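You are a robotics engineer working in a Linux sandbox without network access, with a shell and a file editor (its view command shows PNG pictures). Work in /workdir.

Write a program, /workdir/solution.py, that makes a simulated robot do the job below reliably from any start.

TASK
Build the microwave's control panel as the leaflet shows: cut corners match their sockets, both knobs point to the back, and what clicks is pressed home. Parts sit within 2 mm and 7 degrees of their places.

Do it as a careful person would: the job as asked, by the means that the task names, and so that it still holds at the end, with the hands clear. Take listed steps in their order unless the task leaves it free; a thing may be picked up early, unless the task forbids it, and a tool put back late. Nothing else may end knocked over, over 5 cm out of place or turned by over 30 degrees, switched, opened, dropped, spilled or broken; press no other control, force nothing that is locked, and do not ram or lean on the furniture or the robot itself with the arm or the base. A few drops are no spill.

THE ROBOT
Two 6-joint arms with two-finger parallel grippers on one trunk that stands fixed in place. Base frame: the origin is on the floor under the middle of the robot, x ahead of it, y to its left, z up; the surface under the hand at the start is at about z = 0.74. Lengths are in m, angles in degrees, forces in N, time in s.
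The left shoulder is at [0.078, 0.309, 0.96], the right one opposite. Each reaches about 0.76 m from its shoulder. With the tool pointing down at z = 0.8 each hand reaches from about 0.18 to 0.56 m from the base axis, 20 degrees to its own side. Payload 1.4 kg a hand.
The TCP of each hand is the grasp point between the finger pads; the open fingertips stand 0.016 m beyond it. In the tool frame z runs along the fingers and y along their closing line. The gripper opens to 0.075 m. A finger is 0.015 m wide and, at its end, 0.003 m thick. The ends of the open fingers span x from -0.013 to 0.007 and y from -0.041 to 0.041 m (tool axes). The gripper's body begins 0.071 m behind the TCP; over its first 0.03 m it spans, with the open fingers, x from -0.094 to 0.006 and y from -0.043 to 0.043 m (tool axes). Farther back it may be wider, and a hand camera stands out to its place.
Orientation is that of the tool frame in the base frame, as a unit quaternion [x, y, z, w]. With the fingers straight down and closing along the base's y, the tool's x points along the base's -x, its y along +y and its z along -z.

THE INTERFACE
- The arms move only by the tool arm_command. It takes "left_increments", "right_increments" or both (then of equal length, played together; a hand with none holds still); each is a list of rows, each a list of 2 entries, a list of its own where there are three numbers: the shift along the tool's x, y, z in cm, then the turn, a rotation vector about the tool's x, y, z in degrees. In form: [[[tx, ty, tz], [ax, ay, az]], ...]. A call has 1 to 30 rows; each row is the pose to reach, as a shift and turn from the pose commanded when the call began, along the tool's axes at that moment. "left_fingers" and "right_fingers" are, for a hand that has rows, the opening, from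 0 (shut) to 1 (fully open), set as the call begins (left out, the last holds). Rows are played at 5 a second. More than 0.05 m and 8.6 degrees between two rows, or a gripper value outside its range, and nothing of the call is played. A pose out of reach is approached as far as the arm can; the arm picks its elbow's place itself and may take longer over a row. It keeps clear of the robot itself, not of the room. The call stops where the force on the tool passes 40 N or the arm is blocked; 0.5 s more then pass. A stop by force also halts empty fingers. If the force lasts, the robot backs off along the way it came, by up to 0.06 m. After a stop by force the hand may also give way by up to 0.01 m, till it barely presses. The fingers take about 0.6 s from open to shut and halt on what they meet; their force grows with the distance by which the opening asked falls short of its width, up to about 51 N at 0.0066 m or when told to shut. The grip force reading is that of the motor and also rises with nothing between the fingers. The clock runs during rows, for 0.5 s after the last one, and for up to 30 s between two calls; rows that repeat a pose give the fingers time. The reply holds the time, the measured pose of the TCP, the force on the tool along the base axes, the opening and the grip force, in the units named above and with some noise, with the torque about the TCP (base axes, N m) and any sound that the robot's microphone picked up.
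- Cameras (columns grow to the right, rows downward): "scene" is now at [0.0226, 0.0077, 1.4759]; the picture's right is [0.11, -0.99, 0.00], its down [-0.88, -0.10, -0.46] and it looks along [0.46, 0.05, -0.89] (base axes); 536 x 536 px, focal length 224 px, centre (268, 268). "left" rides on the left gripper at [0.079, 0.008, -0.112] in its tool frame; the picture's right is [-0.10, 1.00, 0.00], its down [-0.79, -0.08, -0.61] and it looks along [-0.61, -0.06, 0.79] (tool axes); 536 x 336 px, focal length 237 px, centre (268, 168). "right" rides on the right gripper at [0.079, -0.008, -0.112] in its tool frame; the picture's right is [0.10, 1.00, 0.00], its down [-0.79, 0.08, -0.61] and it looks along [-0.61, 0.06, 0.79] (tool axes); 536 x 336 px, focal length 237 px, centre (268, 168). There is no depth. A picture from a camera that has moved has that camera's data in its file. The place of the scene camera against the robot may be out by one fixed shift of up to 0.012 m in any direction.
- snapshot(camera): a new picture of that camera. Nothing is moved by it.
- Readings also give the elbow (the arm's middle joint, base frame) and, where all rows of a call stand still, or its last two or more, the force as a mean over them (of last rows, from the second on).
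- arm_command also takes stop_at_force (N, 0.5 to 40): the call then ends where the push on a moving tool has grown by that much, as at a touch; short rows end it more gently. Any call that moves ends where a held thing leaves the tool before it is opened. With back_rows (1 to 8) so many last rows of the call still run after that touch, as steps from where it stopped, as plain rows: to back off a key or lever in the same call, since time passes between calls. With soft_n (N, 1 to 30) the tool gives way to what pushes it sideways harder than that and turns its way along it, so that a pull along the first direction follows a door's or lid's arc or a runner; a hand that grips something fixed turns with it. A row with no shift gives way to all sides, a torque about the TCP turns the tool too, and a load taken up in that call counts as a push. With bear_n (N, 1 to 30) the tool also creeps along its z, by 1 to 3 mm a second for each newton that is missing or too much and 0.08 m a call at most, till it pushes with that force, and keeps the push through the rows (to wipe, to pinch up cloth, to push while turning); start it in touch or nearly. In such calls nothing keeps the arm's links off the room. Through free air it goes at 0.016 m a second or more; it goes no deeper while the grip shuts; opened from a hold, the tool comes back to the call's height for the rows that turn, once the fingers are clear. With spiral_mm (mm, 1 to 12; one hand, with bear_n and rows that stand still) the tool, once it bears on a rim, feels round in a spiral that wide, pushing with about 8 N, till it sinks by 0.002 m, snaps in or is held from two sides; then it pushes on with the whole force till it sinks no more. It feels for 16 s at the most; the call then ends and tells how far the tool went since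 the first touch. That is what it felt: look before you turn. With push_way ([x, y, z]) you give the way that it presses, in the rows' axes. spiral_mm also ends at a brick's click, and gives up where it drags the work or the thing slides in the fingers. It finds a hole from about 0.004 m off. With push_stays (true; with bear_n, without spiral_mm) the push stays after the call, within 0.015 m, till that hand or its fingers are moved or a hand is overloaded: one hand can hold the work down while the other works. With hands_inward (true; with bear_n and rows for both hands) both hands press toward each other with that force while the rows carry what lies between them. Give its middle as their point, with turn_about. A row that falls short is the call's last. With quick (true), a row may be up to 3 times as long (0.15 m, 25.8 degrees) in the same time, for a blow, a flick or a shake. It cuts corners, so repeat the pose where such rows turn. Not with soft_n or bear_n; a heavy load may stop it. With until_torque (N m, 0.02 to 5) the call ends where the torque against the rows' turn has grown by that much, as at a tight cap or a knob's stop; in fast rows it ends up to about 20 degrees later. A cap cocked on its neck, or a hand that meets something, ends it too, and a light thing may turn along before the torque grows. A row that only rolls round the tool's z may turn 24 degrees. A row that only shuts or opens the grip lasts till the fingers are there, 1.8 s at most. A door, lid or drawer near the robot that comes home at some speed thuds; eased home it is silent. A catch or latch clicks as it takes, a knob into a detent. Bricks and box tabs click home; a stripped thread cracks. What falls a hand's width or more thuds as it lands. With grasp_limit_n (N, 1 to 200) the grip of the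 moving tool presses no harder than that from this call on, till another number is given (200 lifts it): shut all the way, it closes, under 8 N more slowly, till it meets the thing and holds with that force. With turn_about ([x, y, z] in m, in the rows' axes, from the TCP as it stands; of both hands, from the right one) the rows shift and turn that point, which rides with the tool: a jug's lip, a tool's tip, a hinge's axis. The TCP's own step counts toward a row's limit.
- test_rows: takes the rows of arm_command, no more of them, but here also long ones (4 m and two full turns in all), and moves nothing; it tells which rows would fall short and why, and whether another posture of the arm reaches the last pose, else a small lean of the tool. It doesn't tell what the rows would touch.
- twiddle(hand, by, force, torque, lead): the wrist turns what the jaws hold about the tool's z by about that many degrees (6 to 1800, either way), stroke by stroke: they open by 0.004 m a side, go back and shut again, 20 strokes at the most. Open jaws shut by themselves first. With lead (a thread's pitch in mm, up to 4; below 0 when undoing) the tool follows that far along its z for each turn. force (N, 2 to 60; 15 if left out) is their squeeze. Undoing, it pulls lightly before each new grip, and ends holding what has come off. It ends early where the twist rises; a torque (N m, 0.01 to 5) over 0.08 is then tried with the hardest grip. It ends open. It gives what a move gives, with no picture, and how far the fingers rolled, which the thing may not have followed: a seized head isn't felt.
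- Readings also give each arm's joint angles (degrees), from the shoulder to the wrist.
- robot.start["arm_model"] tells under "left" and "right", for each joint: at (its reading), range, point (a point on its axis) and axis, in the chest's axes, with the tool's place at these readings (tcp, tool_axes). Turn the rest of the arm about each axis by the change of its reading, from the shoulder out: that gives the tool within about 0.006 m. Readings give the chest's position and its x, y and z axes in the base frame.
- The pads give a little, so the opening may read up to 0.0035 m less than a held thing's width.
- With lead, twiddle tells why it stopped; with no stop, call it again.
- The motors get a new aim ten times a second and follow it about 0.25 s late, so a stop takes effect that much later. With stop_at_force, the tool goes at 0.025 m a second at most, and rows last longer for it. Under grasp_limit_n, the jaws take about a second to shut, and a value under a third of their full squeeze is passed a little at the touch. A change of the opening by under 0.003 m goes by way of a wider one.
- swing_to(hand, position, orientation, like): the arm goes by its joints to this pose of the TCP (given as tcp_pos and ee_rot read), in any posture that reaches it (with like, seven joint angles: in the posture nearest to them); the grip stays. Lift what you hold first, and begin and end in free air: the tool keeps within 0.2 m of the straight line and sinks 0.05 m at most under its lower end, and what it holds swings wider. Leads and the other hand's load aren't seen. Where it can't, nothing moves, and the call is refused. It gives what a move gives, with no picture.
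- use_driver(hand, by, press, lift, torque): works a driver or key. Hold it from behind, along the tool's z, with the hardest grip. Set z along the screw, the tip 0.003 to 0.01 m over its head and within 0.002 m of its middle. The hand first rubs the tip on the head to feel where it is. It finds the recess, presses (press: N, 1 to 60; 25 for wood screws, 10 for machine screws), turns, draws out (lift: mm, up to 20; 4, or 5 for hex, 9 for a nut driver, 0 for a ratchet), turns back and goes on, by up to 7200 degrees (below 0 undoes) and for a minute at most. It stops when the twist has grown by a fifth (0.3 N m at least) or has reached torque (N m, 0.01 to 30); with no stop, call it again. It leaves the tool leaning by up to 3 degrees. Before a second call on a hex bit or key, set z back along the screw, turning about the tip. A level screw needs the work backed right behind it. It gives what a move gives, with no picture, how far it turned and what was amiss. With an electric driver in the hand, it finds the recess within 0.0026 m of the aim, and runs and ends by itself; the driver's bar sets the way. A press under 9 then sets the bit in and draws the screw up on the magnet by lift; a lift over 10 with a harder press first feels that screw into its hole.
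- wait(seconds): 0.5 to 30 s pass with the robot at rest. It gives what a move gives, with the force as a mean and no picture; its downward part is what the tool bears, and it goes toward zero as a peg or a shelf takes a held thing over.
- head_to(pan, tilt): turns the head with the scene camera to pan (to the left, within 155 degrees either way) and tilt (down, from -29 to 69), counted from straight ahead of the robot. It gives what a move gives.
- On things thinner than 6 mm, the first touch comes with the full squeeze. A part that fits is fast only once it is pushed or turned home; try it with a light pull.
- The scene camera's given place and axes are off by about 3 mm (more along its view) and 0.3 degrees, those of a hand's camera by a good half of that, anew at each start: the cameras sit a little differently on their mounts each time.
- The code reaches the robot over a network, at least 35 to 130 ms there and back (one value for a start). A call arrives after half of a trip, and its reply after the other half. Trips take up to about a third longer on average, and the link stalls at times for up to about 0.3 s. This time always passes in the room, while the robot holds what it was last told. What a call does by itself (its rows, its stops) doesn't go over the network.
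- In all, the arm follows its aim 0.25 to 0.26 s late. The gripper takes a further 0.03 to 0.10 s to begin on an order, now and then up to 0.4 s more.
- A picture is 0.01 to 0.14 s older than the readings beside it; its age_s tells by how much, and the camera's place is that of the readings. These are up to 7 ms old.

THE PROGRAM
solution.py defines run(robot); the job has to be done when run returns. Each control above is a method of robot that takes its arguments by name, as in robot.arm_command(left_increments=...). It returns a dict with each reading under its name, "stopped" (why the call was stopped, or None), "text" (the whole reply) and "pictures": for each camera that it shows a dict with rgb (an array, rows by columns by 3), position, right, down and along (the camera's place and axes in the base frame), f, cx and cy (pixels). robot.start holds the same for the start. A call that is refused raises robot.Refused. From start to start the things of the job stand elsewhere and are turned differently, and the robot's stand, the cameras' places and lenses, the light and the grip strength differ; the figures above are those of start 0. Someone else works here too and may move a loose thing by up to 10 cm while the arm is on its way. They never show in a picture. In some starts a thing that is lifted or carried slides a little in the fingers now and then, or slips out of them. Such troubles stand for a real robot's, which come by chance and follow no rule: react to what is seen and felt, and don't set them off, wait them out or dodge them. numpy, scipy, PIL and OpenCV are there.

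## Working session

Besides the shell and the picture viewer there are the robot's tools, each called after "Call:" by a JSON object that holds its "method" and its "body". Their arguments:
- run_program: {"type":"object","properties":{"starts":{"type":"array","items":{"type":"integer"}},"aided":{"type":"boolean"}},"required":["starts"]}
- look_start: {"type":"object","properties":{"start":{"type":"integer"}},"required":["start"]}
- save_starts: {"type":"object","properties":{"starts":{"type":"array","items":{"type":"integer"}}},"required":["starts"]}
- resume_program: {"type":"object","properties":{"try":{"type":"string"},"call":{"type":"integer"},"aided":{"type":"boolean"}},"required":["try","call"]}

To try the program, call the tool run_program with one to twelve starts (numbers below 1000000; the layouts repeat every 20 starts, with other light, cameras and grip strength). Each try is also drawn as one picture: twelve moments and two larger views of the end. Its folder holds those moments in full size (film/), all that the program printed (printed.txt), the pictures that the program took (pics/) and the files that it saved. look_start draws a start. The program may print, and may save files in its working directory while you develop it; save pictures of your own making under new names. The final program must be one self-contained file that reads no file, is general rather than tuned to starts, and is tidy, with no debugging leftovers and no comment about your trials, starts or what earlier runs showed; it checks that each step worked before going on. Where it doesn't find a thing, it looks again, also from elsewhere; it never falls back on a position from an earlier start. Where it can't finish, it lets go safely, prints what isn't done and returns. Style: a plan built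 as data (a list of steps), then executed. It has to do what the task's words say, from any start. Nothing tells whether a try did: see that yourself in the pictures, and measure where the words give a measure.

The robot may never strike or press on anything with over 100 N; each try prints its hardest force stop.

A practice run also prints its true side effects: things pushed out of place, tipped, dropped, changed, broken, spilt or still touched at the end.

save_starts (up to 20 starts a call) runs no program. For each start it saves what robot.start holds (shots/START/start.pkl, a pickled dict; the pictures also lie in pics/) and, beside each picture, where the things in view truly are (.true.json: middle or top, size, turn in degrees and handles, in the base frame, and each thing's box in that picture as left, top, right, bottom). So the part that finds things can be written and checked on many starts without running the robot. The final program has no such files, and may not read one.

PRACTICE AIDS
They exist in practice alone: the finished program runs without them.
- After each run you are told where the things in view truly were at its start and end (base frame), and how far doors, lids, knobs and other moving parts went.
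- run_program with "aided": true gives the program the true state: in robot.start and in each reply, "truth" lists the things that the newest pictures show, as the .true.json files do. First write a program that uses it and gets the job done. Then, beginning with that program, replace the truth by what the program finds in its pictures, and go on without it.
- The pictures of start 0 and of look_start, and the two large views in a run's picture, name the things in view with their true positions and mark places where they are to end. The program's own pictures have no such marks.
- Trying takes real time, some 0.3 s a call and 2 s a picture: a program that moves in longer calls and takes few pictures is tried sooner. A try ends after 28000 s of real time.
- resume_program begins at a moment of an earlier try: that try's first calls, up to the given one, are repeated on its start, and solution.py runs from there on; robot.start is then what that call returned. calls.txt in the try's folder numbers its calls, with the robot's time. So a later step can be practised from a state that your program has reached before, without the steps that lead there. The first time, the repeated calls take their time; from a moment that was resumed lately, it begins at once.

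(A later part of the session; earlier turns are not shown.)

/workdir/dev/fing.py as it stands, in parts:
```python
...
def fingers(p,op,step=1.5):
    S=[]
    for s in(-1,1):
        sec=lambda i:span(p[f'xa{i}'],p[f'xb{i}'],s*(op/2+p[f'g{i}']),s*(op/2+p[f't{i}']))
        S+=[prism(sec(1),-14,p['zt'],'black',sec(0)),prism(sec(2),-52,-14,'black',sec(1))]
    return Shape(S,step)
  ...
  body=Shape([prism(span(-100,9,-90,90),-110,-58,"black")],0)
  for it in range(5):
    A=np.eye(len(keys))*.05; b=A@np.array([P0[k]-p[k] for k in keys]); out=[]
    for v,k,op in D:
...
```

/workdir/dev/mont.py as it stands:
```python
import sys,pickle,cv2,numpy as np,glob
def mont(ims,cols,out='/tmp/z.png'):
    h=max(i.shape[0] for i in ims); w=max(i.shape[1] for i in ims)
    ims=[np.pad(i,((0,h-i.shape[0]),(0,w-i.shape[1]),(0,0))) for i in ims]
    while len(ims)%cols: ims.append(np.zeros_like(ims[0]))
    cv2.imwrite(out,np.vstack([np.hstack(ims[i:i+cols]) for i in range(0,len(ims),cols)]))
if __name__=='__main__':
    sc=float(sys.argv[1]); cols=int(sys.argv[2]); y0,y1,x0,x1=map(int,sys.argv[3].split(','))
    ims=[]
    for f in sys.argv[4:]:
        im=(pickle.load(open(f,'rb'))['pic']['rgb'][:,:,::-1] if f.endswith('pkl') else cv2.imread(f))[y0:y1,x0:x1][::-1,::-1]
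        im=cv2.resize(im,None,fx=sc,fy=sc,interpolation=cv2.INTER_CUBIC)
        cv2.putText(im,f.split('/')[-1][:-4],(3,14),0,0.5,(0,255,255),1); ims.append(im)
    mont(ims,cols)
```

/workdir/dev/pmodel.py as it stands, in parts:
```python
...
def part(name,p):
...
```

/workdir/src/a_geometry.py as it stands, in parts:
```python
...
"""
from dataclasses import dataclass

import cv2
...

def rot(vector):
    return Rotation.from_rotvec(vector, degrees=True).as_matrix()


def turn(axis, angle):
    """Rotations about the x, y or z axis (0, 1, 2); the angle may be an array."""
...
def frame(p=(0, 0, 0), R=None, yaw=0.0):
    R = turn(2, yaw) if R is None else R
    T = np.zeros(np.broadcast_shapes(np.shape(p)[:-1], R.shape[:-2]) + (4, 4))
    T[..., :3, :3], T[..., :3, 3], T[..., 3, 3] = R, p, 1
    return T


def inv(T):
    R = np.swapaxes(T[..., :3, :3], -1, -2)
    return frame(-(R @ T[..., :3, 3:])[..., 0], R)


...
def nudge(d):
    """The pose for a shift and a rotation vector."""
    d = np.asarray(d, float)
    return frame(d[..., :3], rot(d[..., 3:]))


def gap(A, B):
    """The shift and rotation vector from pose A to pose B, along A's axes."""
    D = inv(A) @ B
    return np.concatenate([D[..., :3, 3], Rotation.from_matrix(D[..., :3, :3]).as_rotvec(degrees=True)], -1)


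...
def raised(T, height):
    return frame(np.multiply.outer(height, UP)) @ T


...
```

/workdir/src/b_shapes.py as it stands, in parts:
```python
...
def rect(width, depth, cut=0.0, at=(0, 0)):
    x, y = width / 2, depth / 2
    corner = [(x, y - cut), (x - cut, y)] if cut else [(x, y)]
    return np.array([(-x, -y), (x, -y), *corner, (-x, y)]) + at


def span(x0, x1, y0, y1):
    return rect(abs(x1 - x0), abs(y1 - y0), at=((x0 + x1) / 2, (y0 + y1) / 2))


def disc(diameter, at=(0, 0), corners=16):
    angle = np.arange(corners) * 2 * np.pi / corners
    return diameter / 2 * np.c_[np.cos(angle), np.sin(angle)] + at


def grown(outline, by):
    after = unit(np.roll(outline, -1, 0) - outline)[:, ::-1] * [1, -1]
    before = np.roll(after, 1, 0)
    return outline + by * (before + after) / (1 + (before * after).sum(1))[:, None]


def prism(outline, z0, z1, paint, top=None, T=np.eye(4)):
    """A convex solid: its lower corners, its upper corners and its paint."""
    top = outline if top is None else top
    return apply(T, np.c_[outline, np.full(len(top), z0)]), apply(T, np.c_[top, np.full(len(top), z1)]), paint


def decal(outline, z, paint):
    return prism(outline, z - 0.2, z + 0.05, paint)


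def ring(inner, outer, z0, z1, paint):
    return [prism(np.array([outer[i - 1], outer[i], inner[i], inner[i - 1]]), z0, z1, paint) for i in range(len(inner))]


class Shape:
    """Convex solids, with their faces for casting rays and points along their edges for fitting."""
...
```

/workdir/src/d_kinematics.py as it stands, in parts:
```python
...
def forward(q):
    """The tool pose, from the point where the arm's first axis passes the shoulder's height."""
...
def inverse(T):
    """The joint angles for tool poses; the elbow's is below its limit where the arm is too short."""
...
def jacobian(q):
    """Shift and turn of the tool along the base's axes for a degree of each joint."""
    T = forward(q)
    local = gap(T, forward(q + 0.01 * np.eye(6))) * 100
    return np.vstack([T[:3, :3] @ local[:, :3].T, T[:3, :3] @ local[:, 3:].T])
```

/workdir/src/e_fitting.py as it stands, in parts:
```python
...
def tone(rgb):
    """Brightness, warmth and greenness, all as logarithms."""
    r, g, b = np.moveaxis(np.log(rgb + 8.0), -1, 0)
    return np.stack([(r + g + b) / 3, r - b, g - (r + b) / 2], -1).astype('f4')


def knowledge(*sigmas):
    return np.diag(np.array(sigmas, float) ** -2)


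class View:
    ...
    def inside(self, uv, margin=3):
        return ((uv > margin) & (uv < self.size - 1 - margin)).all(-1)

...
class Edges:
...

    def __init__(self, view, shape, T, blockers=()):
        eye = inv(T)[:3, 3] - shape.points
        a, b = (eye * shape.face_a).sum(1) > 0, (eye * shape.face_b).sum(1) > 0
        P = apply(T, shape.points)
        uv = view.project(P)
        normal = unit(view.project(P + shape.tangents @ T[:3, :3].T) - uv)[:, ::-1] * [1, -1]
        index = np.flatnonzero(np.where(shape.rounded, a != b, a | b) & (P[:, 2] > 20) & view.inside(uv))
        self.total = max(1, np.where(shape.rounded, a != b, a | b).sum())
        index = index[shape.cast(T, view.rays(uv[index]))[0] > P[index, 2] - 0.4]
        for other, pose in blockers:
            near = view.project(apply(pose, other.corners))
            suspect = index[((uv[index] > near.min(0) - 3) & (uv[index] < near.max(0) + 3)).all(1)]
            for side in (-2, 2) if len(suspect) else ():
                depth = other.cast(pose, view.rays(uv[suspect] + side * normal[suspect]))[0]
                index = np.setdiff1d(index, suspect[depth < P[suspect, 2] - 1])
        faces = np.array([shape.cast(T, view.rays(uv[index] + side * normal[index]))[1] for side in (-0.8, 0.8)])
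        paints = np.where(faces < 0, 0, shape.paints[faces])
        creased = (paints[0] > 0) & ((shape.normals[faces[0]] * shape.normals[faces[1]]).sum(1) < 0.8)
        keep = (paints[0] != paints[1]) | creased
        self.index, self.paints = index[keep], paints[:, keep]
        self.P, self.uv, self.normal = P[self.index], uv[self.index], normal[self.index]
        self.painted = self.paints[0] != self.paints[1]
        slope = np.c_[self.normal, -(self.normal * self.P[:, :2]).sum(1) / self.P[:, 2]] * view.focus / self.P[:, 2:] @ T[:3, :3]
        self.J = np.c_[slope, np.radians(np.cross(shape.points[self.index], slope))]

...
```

View /tmp/z.png

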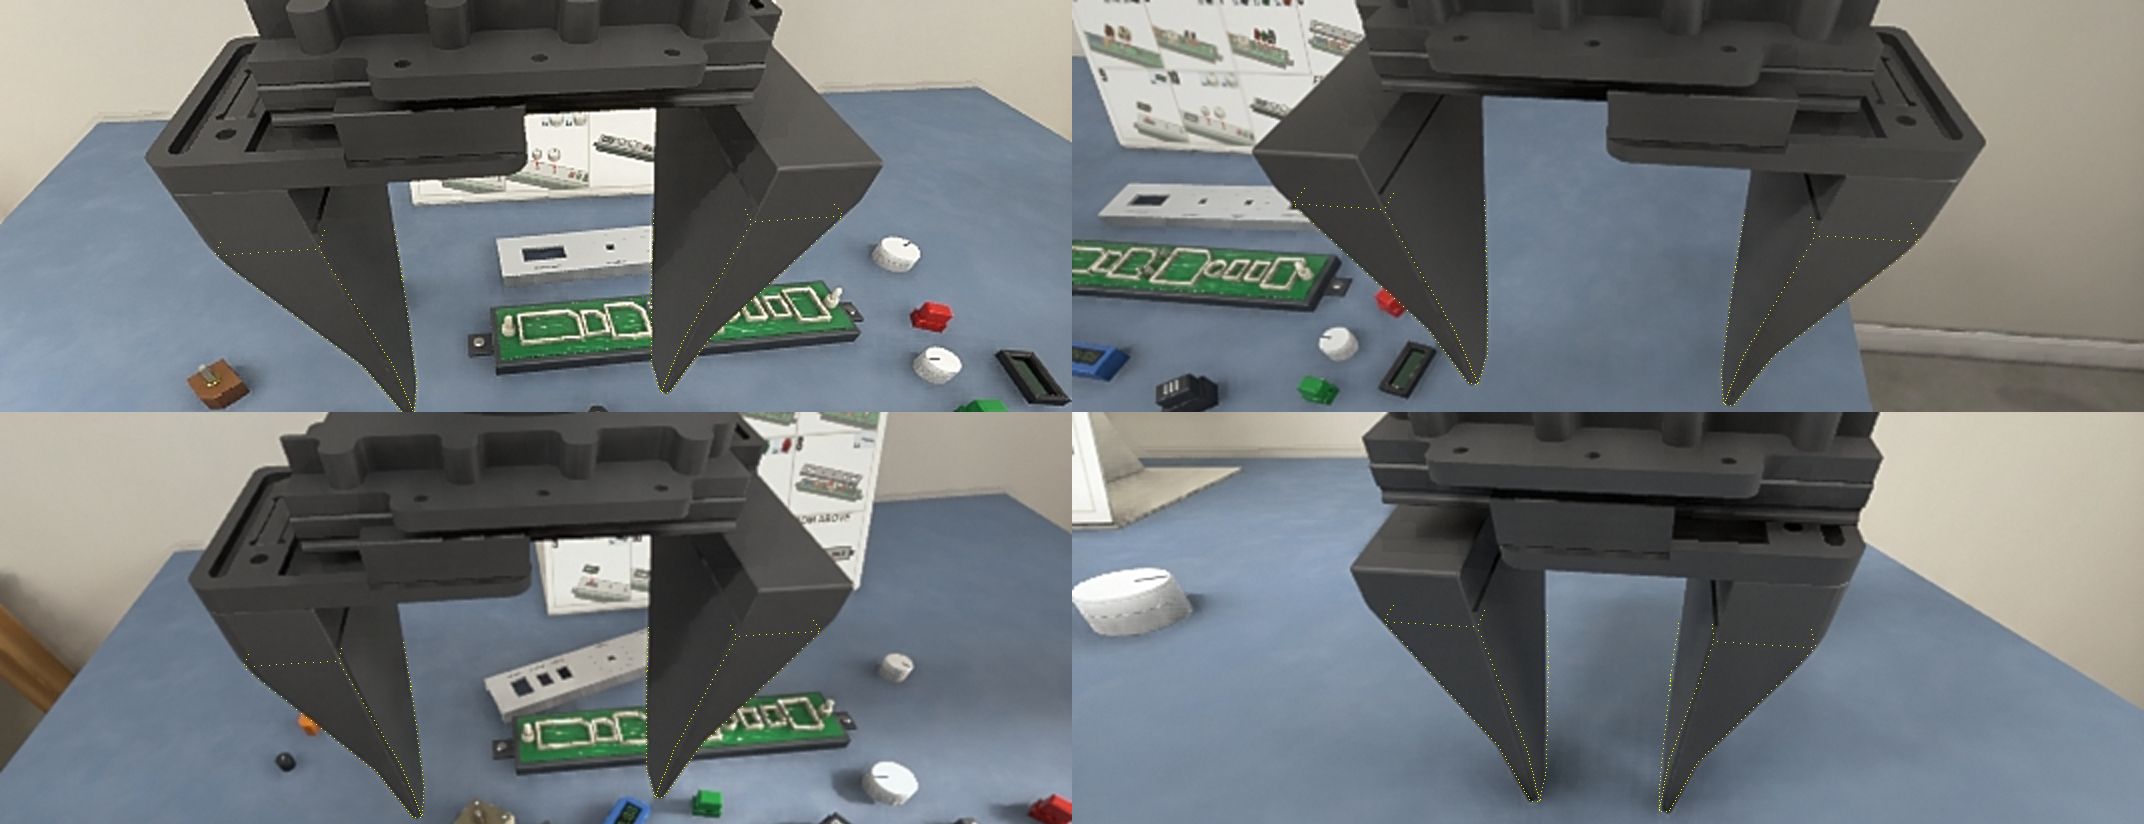

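```bash
cd /workdir; sed -i 's/^P0=.*/P0=dict(zt=16.,xa0=-5.,xb0=4.7,g0=0.,t0=2.9,xa1=-24.,xb1=6.,g1=0.,t1=7.3,xa2=-62.,xb2=7.,g2=3.8,t2=22.5)/; s/A=np.eye(len(keys))\*.05;/A=np.eye(len(keys))*.05; A[0,0]=1e7;/; s/range(5)/range(4)/; s/it<2/it<1/g' dev/fing.py; python3 dev/fing.py
```

```text
0 [ 0.13  0.58 -2.51 -0.22  0.    0.02  0.73  0.75] [1.04 0.93 2.29 0.07 0.07 0.12 0.02 0.09]
1 [ 0.11  0.25 -1.68 -0.06  0.01  0.01  0.8   0.3 ] [1.04 0.95 2.4  0.06 0.07 0.14 0.02 0.04]
2 [ 0.11  0.2  -1.22 -0.02  0.01  0.01  0.8   0.28] [1.03 0.95 2.41 0.06 0.07 0.14 0.02 0.04]
3 [ 0.11  0.15 -1.08 -0.02  0.01  0.01  0.81  0.27] [1.03 0.95 2.41 0.07 0.07 0.14 0.02 0.04]
{'zt': 16.0, 'xa0': -6.96, 'xb0': 4.61, 'g0': 0.42, 't0': 3.29, 'xa1': -25.58, 'xb1': 6.9, 'g1': -0.38, 't1': 6.87, 'xa2': -72.98, 'xb2': 7.29, 'g2': 6.2, 't2': 22.33}
[[-0.4   1.42  1.1  -0.13  0.05  0.16  0.82  0.27]
 [-2.37 -0.57  2.14 -0.03 -0.08  0.06  0.83  0.26]
 [-2.43 -0.09  2.61  0.16 -0.06 -0.1   0.81  0.39]
 [-2.42 -0.15  3.56  0.19 -0.06 -0.11  0.8   0.4 ]
 [-2.51 -0.23  3.22  0.18 -0.03 -0.14  0.81  0.4 ]]
```

```bash
cd /workdir
cat > /tmp/a.py <<'E'
import sys,pickle,json,glob; sys.path.insert(0,'dev')
exec(''.join(open(f'/workdir/src/{n}.py').read() for n in ('a_geometry','b_shapes','e_fitting')))
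np.set_printoptions(precision=2,suppress=True,linewidth=200)
S={};TT=[]
for s in range(20):
    st=pickle.load(open(f'shots/{s}/start.pkl','rb'))
    for side in('left','right'):
        t=json.load(open(f'shots/{s}/pics/000_{side}.true.json')); t=t if isinstance(t,list) else t['things']
        T=tone(st['pictures'][side]['rgb'].astype('f4')); tb=T[10:130,120:420].reshape(-1,3); m=np.median(tb,0)
        TT.append(np.r_[m,np.percentile(tb-m,25,0),np.percentile(tb-m,75,0)])
        for x in t:
            l,u,r,b=x['box']
            if b>135 or u<2 or l<2 or r>533: continue
            c=T[int(u+(b-u)*.25):int(b-(b-u)*.25)+1,int(l+(r-l)*.25):int(r-(r-l)*.25)+1].reshape(-1,3)
            S.setdefault(x['name'],[]).append(np.median(c,0)-m)
TT=np.array(TT); print('table',TT.min(0),'\n',np.median(TT,0),'\n',TT.max(0))
for k,v in S.items(): v=np.array(v); print(f'{k:18s}',len(v),v.min(0),np.median(v,0),v.max(0))
E
python3 /tmp/a.py
```

```text
Traceback (most recent call last):
  File "/tmp/a.py", line 12, in <module>
    l,u,r,b=x['box']
            ~^^^^^^^
KeyError: 'box'
```

```bash
cd /workdir; head -c 600 shots/3/pics/000_left.true.json; echo; sed -i "s/l,u,r,b=x\['box'\]/l,u,r,b=[v for k,v in x.items() if 'box' in k][0]/" /tmp/a.py; python3 /tmp/a.py
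```

```text
{"time_s": 0.0, "things": [{"name": "power selector", "centre": [0.325, 0.011, 0.758], "size": [0.03, 0.034, 0.035], "yaw": -114.0, "tilt": 0, "foot_top_z": [0.74, 0.775], "box": [0, 100, 16, 128]}, {"name": "clockwork timer", "centre": [0.407, 0.306, 0.758], "size": [0.042, 0.042, 0.035], "yaw": -129.0, "tilt": 0, "foot_top_z": [0.74, 0.775], "box": [200, 116, 234, 152]}, {"name": "stop keycap", "centre": [0.633, -0.349, 0.751], "size": [0.017, 0.025, 0.022], "yaw": 137.0, "tilt": 0, "foot_top_z": [0.74, 0.762]}, {"name": "start keycap", "centre": [0.368, -0.239, 0.751], "size": [0.017, 0.025Traceback (most recent call last):
  File "/tmp/a.py", line 12, in <module>
    l,u,r,b=[v for k,v in x.items() if 'box' in k][0]
            ~~~~~~~~~~~~~~~~~~~~~~~~~~~~~~~~~~~~~~^^^
IndexError: list index out of range
```

```bash
cd /workdir; sed -i "s/l,u,r,b=\[v for k,v in x.items() if 'box' in k\]\[0\]/l,u,r,b=x.get('box',(0,0,0,0))/" /tmp/a.py; python3 /tmp/a.py
```

```text
table [ 4.72 -0.32 -0.03 -0.12 -0.04 -0.01  0.02  0.01  0.  ] 
 [ 4.94 -0.19 -0.01 -0.05 -0.01 -0.    0.05  0.01  0.  ] 
 [ 5.3  -0.04  0.03 -0.02 -0.01 -0.    0.32  0.22  0.01]
clockwork timer    5 [-0.29  0.49  0.08] [-0.16  0.5   0.08] [-0.14  0.53  0.08]
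buzzer             10 [-0.95  0.17 -0.01] [-0.84  0.22 -0.  ] [-0.67  0.24  0.  ]
microswitch        22 [-0.66  0.15  0.  ] [-0.25  0.21  0.01] [-0.12  0.24  0.02]
small knob         6 [0.43 0.23 0.01] [0.49 0.25 0.01] [0.63 0.27 0.02]
power selector     8 [-0.61  0.82  0.  ] [-0.47  0.92  0.02] [-0.38  0.95  0.02]
line fuse          9 [-0.14  0.28  0.01] [0.36 0.34 0.02] [0.5  0.53 0.03]
grooved block      9 [-0.42  0.53  0.02] [-0.21  0.76  0.04] [-0.04  0.86  0.05]
stop keycap        9 [-1.08  1.28 -0.57] [-0.58  1.43 -0.51] [-0.31  1.57 -0.49]
display bezel      6 [-0.76  0.17  0.15] [-0.68  0.19  0.18] [-0.35  0.2   0.21]
relay              9 [-0.56  1.33  0.11] [-0.16  1.53  0.18] [-0.12  1.73  0.22]
start keycap       4 [-0.83 -0.09  0.71] [-0.57 -0.01  0.79] [-0.53  0.04  0.8 ]
door plunger       4 [-0.99  0.11 -0.  ] [-0.88  0.16  0.  ] [-0.43  0.21  0.01]
large knob         2 [0.43 0.23 0.02] [0.46 0.23 0.02] [0.5  0.23 0.02]
display module     4 [-0.73 -0.3  -0.  ] [-0.66 -0.22  0.03] [-0.63  0.01  0.05]
```

```bash
cd /workdir; python3 - <<'E'
s=open('src/a_geometry.py').read()
s=s.replace('''def rot(vector):
    return Rotation.from_rotvec(vector, degrees=True).as_matrix()
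''','''def rot(vector):
    return Rotation.from_rotvec(np.reshape(vector, (-1, 3)), degrees=True).as_matrix().reshape(np.shape(vector) + (3,))
''').replace('''    return np.concatenate([D[..., :3, 3], Rotation.from_matrix(D[..., :3, :3]).as_rotvec(degrees=True)], -1)
''','''    vector = Rotation.from_matrix(D[..., :3, :3].reshape(-1, 3, 3)).as_rotvec(degrees=True)
    return np.concatenate([D[..., :3, 3], vector.reshape(D.shape[:-2] + (3,))], -1)
''').replace('from dataclasses import dataclass\n','from dataclasses import dataclass, field\n')
open('src/a_geometry.py','w').write(s)
s=open('src/e_fitting.py').read()
s=s.replace("def __init__(self, view, shape, T, blockers=()):\n        eye","def __init__(self, view, shape, T, blockers=(), margin=3):\n        eye").replace("& view.inside(uv))\n        self.total = max(1, np.where(shape.rounded, a != b, a | b).sum())\n","& view.inside(uv, margin))\n")
open('src/e_fitting.py','w').write(s)
E
cat > src/c_parts.py <<'E'
# ---------------------------------------------------------------- the parts, the board and the hand


@dataclass(eq=False)
class Kind:
    """A sort of part. A grip is (x, y, heading, width); tip is the fingertips' height above the part's foot."""
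    name: str
    colour: str
    shape: Shape
    period: float
    grips: list
    tip: float

    def __post_init__(self):
        self.size = np.ptp(self.shape.corners, axis=0)


def box_grips(width, depth):
    return [(0, 0, 90, width), (0, 0, -90, width), (0, 0, 0, depth), (0, 0, 180, depth)]


def round_grips(diameter):
    return [(0, 0, heading, diameter) for heading in range(-150, 181, 30)]


def shafted(outline, paint):
    return Shape([prism(outline, 0, 15.9, paint), prism(disc(11.3), 15.9, 17.7, 'brass'), prism(disc(5.6), 15.9, 34, 'steel')])


def capped(base, shoulder, cap, height, paint, marks=()):
    return Shape([prism(base, 0, shoulder, paint), prism(cap, shoulder, height - 1.5, paint),
                  prism(cap, height - 1.5, height, paint, grown(cap, -1.5)), *marks])


def knob(diameter):
    pointer = span(-1, 1, 0.15 * diameter, 0.46 * diameter)
    return Shape([prism(disc(diameter, corners=32), 0, 17, 'white'), decal(pointer, 17, 'black')])


def fascia():
    def block(x0, x1, y0, y1, z0=13.2):
        return prism(span(x0, x1, y0, y1), z0, 16, 'fascia')

    solids, x = [block(-160, 160, -29.1, -27, 0), block(-160, 160, 27, 29.1, 0)], -160
    for at, width, depth in ((-114, 43.6, 19.7), (-44, 8, 8), (14, 8, 8), (74, 14.8, 20.7), (98, 14.8, 20.7), (126, 19.7, 27.8)):
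        left, right = at - width / 2, at + width / 2
        solids += [block(x, left, -27, 27), block(left, right, depth / 2, 27), block(left, right, -27, -depth / 2)]
        x = right
    return Shape(solids + [block(x, 160, -27, 27)], 2.5)


def fuse():
    lying = frame([0, 0, 3], turn(0, 90))
    return Shape([prism(disc(6), -10, 10, 'white', T=lying), prism(disc(6.2), 10, 16, 'steel', T=lying),
                  prism(disc(6.2), -16, -10, 'steel', T=lying)], 1.0)


def board():
    solids = [prism(rect(329.1, 67.3), -BOARD_TOP, -1.4, 'black'), prism(rect(319.2, 57.5), -1.4, 0, 'board')]
    for x, outline in ((-114, rect(50, 28, 7)), (-74, rect(16, 22, 5)), (-44, rect(30, 34, 8)), (14, rect(42, 42, 10)),
                       (50, disc(16)), (74, rect(12, 20)), (98, rect(12, 20)), (126, rect(24, 34))):
        solids += ring(grown(outline, 0.67) + (x, 0), grown(outline, 2.6) + (x, 0), 0, RIM, 'cream')
    for x in (-151, 151):
        solids += [prism(disc(11.1, (x, 0)), 0, 7.5, 'cream'), prism(disc(6, (x, 0)), 7.5, 18, 'cream')]
    return Shape(solids, 2.5)


def fingers(opening, step=0.0):
    solids = []
    for side in (-1, 1):
        tip, middle, root = (span(x0, x1, side * (opening / 2 + y0), side * (opening / 2 + y1))
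                             for x0, x1, y0, y1 in ((-7, 4.6, 0.4, 3.3), (-25.6, 6.9, -0.4, 6.9), (-73, 7.3, 6.2, 22.3)))
        solids += [prism(middle, -14, 16, 'black', tip), prism(root, -52, -14, 'black', middle)]
    return Shape(solids, step)


def palm(opening):
    half = opening / 2
    return Shape([prism(span(-100, 9, -max(48, half + 24), max(48, half + 24)), -110, -60, 'black')]
                 + [prism(span(-80, 8, side * (half + 4), side * (half + 24)), -60, -52, 'black') for side in (-1, 1)], 0)


BOARD_TOP, RIM, GROOVE = 16.6, 4.75, 12.0
BOARD = board()
CLIPS = Shape([prism(span(-23, -13, side * 8, side * 19), 0, 13, 'steel') for side in (-1, 1)], 0)
BOLT_TABS = Shape([prism(rect(376, 26), -BOARD_TOP, -8, 'black')], 0)
STRIPES = [decal(rect(11, 1.5, at=(0, y)), 31, 'white') for y in (-4, 0, 4)]

FUSE = Kind('fuse', 'white', fuse(), 180, [(0, 0, 0, 32), (0, 0, 180, 32)], 0.8)
BLOCK = Kind('grooved block', 'warm', Shape([prism(rect(40, 16), 0, 14, 'wood')]), 180, [], 0)
BUZZER = Kind('buzzer', 'dark', Shape([prism(disc(16, corners=24), 0, 13, 'black'), decal(disc(3, corners=8), 13, 'steel')], 1.0),
              30, round_grips(16), 6.2)
RELAY = Kind('relay', 'warm', Shape([prism(rect(16, 22, 5.1), 0, 16.4, 'orange')], 1.0), 360, box_grips(16, 22), 7)
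DISPLAY = Kind('display module', 'blue', Shape([prism(rect(50, 28, 7), 0, 16.4, 'blue'), decal(rect(38, 16), 16.4, 'black')]),
               360, box_grips(50, 28), 7)
TIMER = Kind('timer', 'zinc', shafted(rect(42, 42, 10), 'zinc'), 360, box_grips(42, 42), 7)
SELECTOR = Kind('selector', 'warm', shafted(rect(30, 34, 8), 'brown'), 360, box_grips(30, 34), 7)
SWITCH = Kind('microswitch', 'dark', Shape([prism(rect(12, 20), 0, 13.4, 'black'), prism(rect(4, 6), 13.4, 16, 'white')], 1.0),
              180, box_grips(12, 20), 6.2)
PLUNGER = Kind('door plunger', 'dark', capped(rect(24, 34), 18, rect(18.7, 26.7), 31, 'black', STRIPES), 180, box_grips(24, 34), 8)
START_KEY = Kind('start keycap', 'green', capped(rect(17, 25), 8.7, rect(13.7, 19.8), 22, 'green'), 180, box_grips(13.7, 19.8), 10.5)
STOP_KEY = Kind('stop keycap', 'red', capped(rect(17, 25), 8.7, rect(13.7, 19.8), 22, 'red'), 180, box_grips(13.7, 19.8), 10.5)
FASCIA = Kind('fascia', 'white', fascia(), 360, [(x, 0, heading, 58) for x in (-40, 0, 40) for heading in (0, 180)], 4)
BEZEL = Kind('bezel', 'dark', Shape(ring(rect(42.8, 18.3), rect(52, 28), 3.1, 11, 'black') + [prism(rect(42.8, 18.3), 0, 3.4, 'pane')]),
             180, box_grips(52, 28), 4.6)
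SMALL_KNOB = Kind('small knob', 'white', knob(28), 360, round_grips(28), 4)
LARGE_KNOB = Kind('large knob', 'white', knob(38), 360, round_grips(38), 4)
KINDS = (FUSE, BLOCK, BUZZER, RELAY, DISPLAY, TIMER, SELECTOR, SWITCH, PLUNGER, START_KEY, STOP_KEY, FASCIA, BEZEL, SMALL_KNOB, LARGE_KNOB)


@dataclass(eq=False)
class Thing:
    """A part in the world, with how well and from how far it was last seen."""
    kind: Kind
    pose: np.ndarray
    score: float = 1.0
    distance: float = 0.0
    fitted: bool = False


E
cat > src/f_arm.py <<'E'
# ---------------------------------------------------------------- the arms

TABLE_HEIGHT = 740.0
FULL_OPENING = 75.0
STIFFNESS = np.radians([80, 80, 80, 10, 10, 10]) * 1000
FRICTION = np.array([0.35, 0.9, 0.8, 0.45, 0.45, 0.4])
BACKLASH = np.array([0.13, 0.05, 0.0, 0.0, 0.08, 0.05])
JOINT_GRAIN = np.array([0.015, 0.02, 0.025, 0.04, 0.05, 0.12])
# An arm's errors: joint offsets, shift and tilt of its root, nudge of its camera, backlash.
ERROR_SIGMAS = np.r_[[3.0] * 6, 5, 5, 10, 0.2, 0.2, 0.3, 0.3, 0.8, 0.15, 0.15, 0.15, [0.05] * 6]


class Trouble(Exception):
    """Something went other than planned; the step is taken up again from what can be seen."""


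class Arm:
    """Moves one soft arm to world poses, allowing for its calibration errors and for the friction in its joints."""

    def __init__(self, robot, side):
        self.robot, self.side = robot, side
        start = robot.start
        first, second = 1000 * (start['chest position'] + np.array(start['arm_model'][side]['point'][:2]) @ start['chest axes'])
        self.root = frame([first[0], first[1], second[2]])
        self.outward = np.sign(first[1])
        self.errors = np.zeros(len(ERROR_SIGMAS))
        self.friction, self.sag, self.way = FRICTION.copy(), np.zeros(6), np.zeros(6)
        self.sightings, self.held, self.in_hand = [], None, None
        self.read(start)
        self.aim = self.q.copy()
        picture = start['pictures'][side]
        axes = Rotation.from_matrix(np.c_[picture['right'], picture['down'], picture['along']]).as_matrix()
        self.given_mount = inv(self.root @ forward(self.q)) @ frame(1000 * np.array(picture['position']), axes)

    def read(self, reply):
        tool = frame(1000 * np.array(reply[f'{self.side}_tcp_pos']), Rotation.from_quat(reply[f'{self.side}_ee_rot']).as_matrix())
        self.q = inverse(inv(self.root) @ tool)
        self.opening = 1000 * reply[f'{self.side}_opening']
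        self.reply = reply

    def footing(self, errors):
        tilt = np.concatenate([errors[..., 6:11], np.zeros_like(errors[..., :1])], -1)
        return raised(self.root, -TABLE_HEIGHT) @ nudge(tilt)

    @staticmethod
    def true_joints(q, aim, errors):
        return q + errors[..., :6] - (BACKLASH + errors[..., 17:]) * np.tanh((aim - q) / 0.15)

    def camera_for(self, q, aim, errors):
        return self.footing(errors) @ forward(self.true_joints(q, aim, errors)) @ self.given_mount @ nudge(errors[..., 11:17])

    @property
    def joints(self):
        return self.true_joints(self.q, self.aim, self.errors)

    @property
    def mount(self):
        return self.given_mount @ nudge(self.errors[11:17])

    @property
    def pose(self):
        return self.pose_at(self.joints)

    def pose_at(self, joints):
        return self.footing(self.errors) @ forward(joints)

    def joints_at(self, T):
        return inverse(inv(self.footing(self.errors)) @ T)

    def leeway(self, T):
        """How far the joints stay from their limits at these poses."""
        joints = self.joints_at(T)
        read = joints - self.errors[:6]
        return np.minimum(np.minimum(read, joints) - JOINT_LOW, JOINT_HIGH - read).min(-1)

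    def play(self, aims, opening=None, **options):
        """Sends joint aims as rows and returns what the robot said of them."""
        said = ''
        if opening is not None:
            options[f'{self.side}_fingers'] = float(np.clip(opening / FULL_OPENING, 0, 1))
        for rows in np.array_split(np.asarray(aims), -(-len(aims) // 30)):
            steps = [[(step[:3] / 10).tolist(), step[3:].tolist()] for step in gap(forward(self.aim), forward(rows))]
            reply = self.robot.arm_command(**{f'{self.side}_increments': steps}, **options)
            self.read(reply)
            self.aim = rows[-1]
            said += reply['text']
            trace_call(self, reply)  #D
            if reply['stopped'] or 'out of reach' in reply['text']:
                self.aim, self.way = self.q.copy(), np.zeros(6)
                raise Trouble(f"the {self.side} arm was stopped: {reply['stopped'] or 'out of reach'}")
        return said

    def follow(self, path, opening=None, pace=1.0, learn=True):
        """Goes along true joint angles, easing in and out, with each joint aimed past its goal by what friction holds back."""
        before = self.joints
        path = np.vstack([before, path])
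        poses = forward(path)
        steps = gap(poses[:-1], poses[1:])
        effort = np.max([np.linalg.norm(steps[:, :3], axis=1) / 36, np.linalg.norm(steps[:, 3:], axis=1) / 5.5,
                         np.abs(np.diff(path, axis=0)).max(1) / 9], axis=0) / pace
        marks = np.r_[0, np.cumsum(effort + 1e-9)]
        count = 1
        while (strides := np.minimum(1, np.minimum(0.4 * np.arange(1, count + 1), 0.06 * 2.5 ** np.arange(count)[::-1]))).sum() < marks[-1]:
            count += 1
        times = np.cumsum(strides) / strides.sum() * marks[-1]
        path = np.stack([np.interp(times, marks, joint) for joint in path.T], -1)
        aims, aim, turned_at, way = [], self.aim, before, self.way
        for joints in path:
            moving = np.abs(joints - turned_at) > JOINT_GRAIN
            way = np.where(moving, np.sign(joints - turned_at), way)
            turned_at = np.where(moving, joints, turned_at)
            aim = np.where(moving | (turned_at != before), joints - self.errors[:6] + self.sag + way * self.friction, aim)
            aims.append(aim)
        said = self.play(aims, opening)
        if learn:
            miss = np.where(turned_at != before, path[-1] - self.joints, 0).clip(-0.6, 0.6)
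            reversed_here = (way * self.way < 0) & (np.abs(path[-1] - before) < 1.5)
            grown_by = np.where(reversed_here, 0.4 * way * miss, 0)
            self.friction = (self.friction + grown_by).clip(0.4 * FRICTION, 2 * FRICTION)
            self.sag = (self.sag + miss - way * grown_by).clip(-1.5, 1.5)
        self.way = way
        return said

    def glide(self, T, opening=None, pace=0.6, learn=True):
        """Goes straight to a pose."""
        if self.leeway(T) < -4:
            raise Trouble(f'the {self.side} arm does not reach there')
        way = gap(self.pose, T)
        count = int(np.linalg.norm(way) / 10) + 1
        path = self.joints_at(self.pose @ nudge(np.outer(np.arange(1, count + 1) / count, way)))
        return self.follow(path, opening, pace, learn)

    def settle(self, T, tolerance):
        for _ in range(4):
            if np.linalg.norm(gap(self.pose, T)[:3]) < tolerance:
                break
            self.glide(T)

    def grip(self, opening, **options):
        return self.play([self.aim] * 3, opening, **options)

    def bear(self, force, at, rows=4):
        """Presses straight down with that force at a world point, from where the tool is now."""
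        push = np.array([0, 0, -force])
        J = jacobian(self.joints)
        torque = J[:3].T @ push + np.radians(J[3:].T @ np.cross(at - self.pose[:3, 3], push))
        self.way = np.where(np.abs(torque) > 0.1, np.sign(torque), 0)
        aim = self.joints - self.errors[:6] + self.sag + np.degrees(torque) / STIFFNESS
        return self.play(np.linspace(self.aim, aim, rows + 1)[1:])


def calibrate(arms, board, board_sigmas, rounds):
    """Fits both arms' errors and the board's place to the sightings of the board. Returns the place and the covariance."""
    count = len(ERROR_SIGMAS)
    x = np.concatenate([arm.errors for arm in arms] + [np.zeros(3)])
    prior = knowledge(*ERROR_SIGMAS, *ERROR_SIGMAS, *board_sigmas)
    for _ in range(rounds):
        normal, slope = prior.copy(), -prior @ x
        for i, arm in enumerate(arms):
            if not arm.sightings:
                continue
            q, aim, camera, whitener = (np.array(column) for column in zip(*arm.sightings))
            columns = np.r_[i * count + np.arange(count), 2 * count + np.arange(3)]
            trials = (x[columns] + np.vstack([np.zeros(len(columns)), 1e-3 * np.eye(len(columns))]))[:, None]
            place = board @ frame(trials[..., -3:] * [1, 1, 0], yaw=trials[..., -1])
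            miss = (whitener @ gap(place @ camera, arm.camera_for(q, aim, trials[..., :count]))[..., None])[..., 0]
            size = np.linalg.norm(miss[0], axis=1, keepdims=True)
            miss /= np.sqrt(1 + (size / max(4, 2 * np.median(size))) ** 2)
            J = (miss[1:] - miss[0]).reshape(len(columns), -1) / 1e-3
            normal[np.ix_(columns, columns)] += J @ J.T
            slope[columns] -= J @ miss[0].ravel()
        x = x + np.linalg.solve(normal, slope)
    for i, arm in enumerate(arms):
        arm.errors = x[i * count:(i + 1) * count]
    return board @ frame([x[-3], x[-2], 0], yaw=x[-1]), np.linalg.inv(normal)


E
```

```text
(no output)
```

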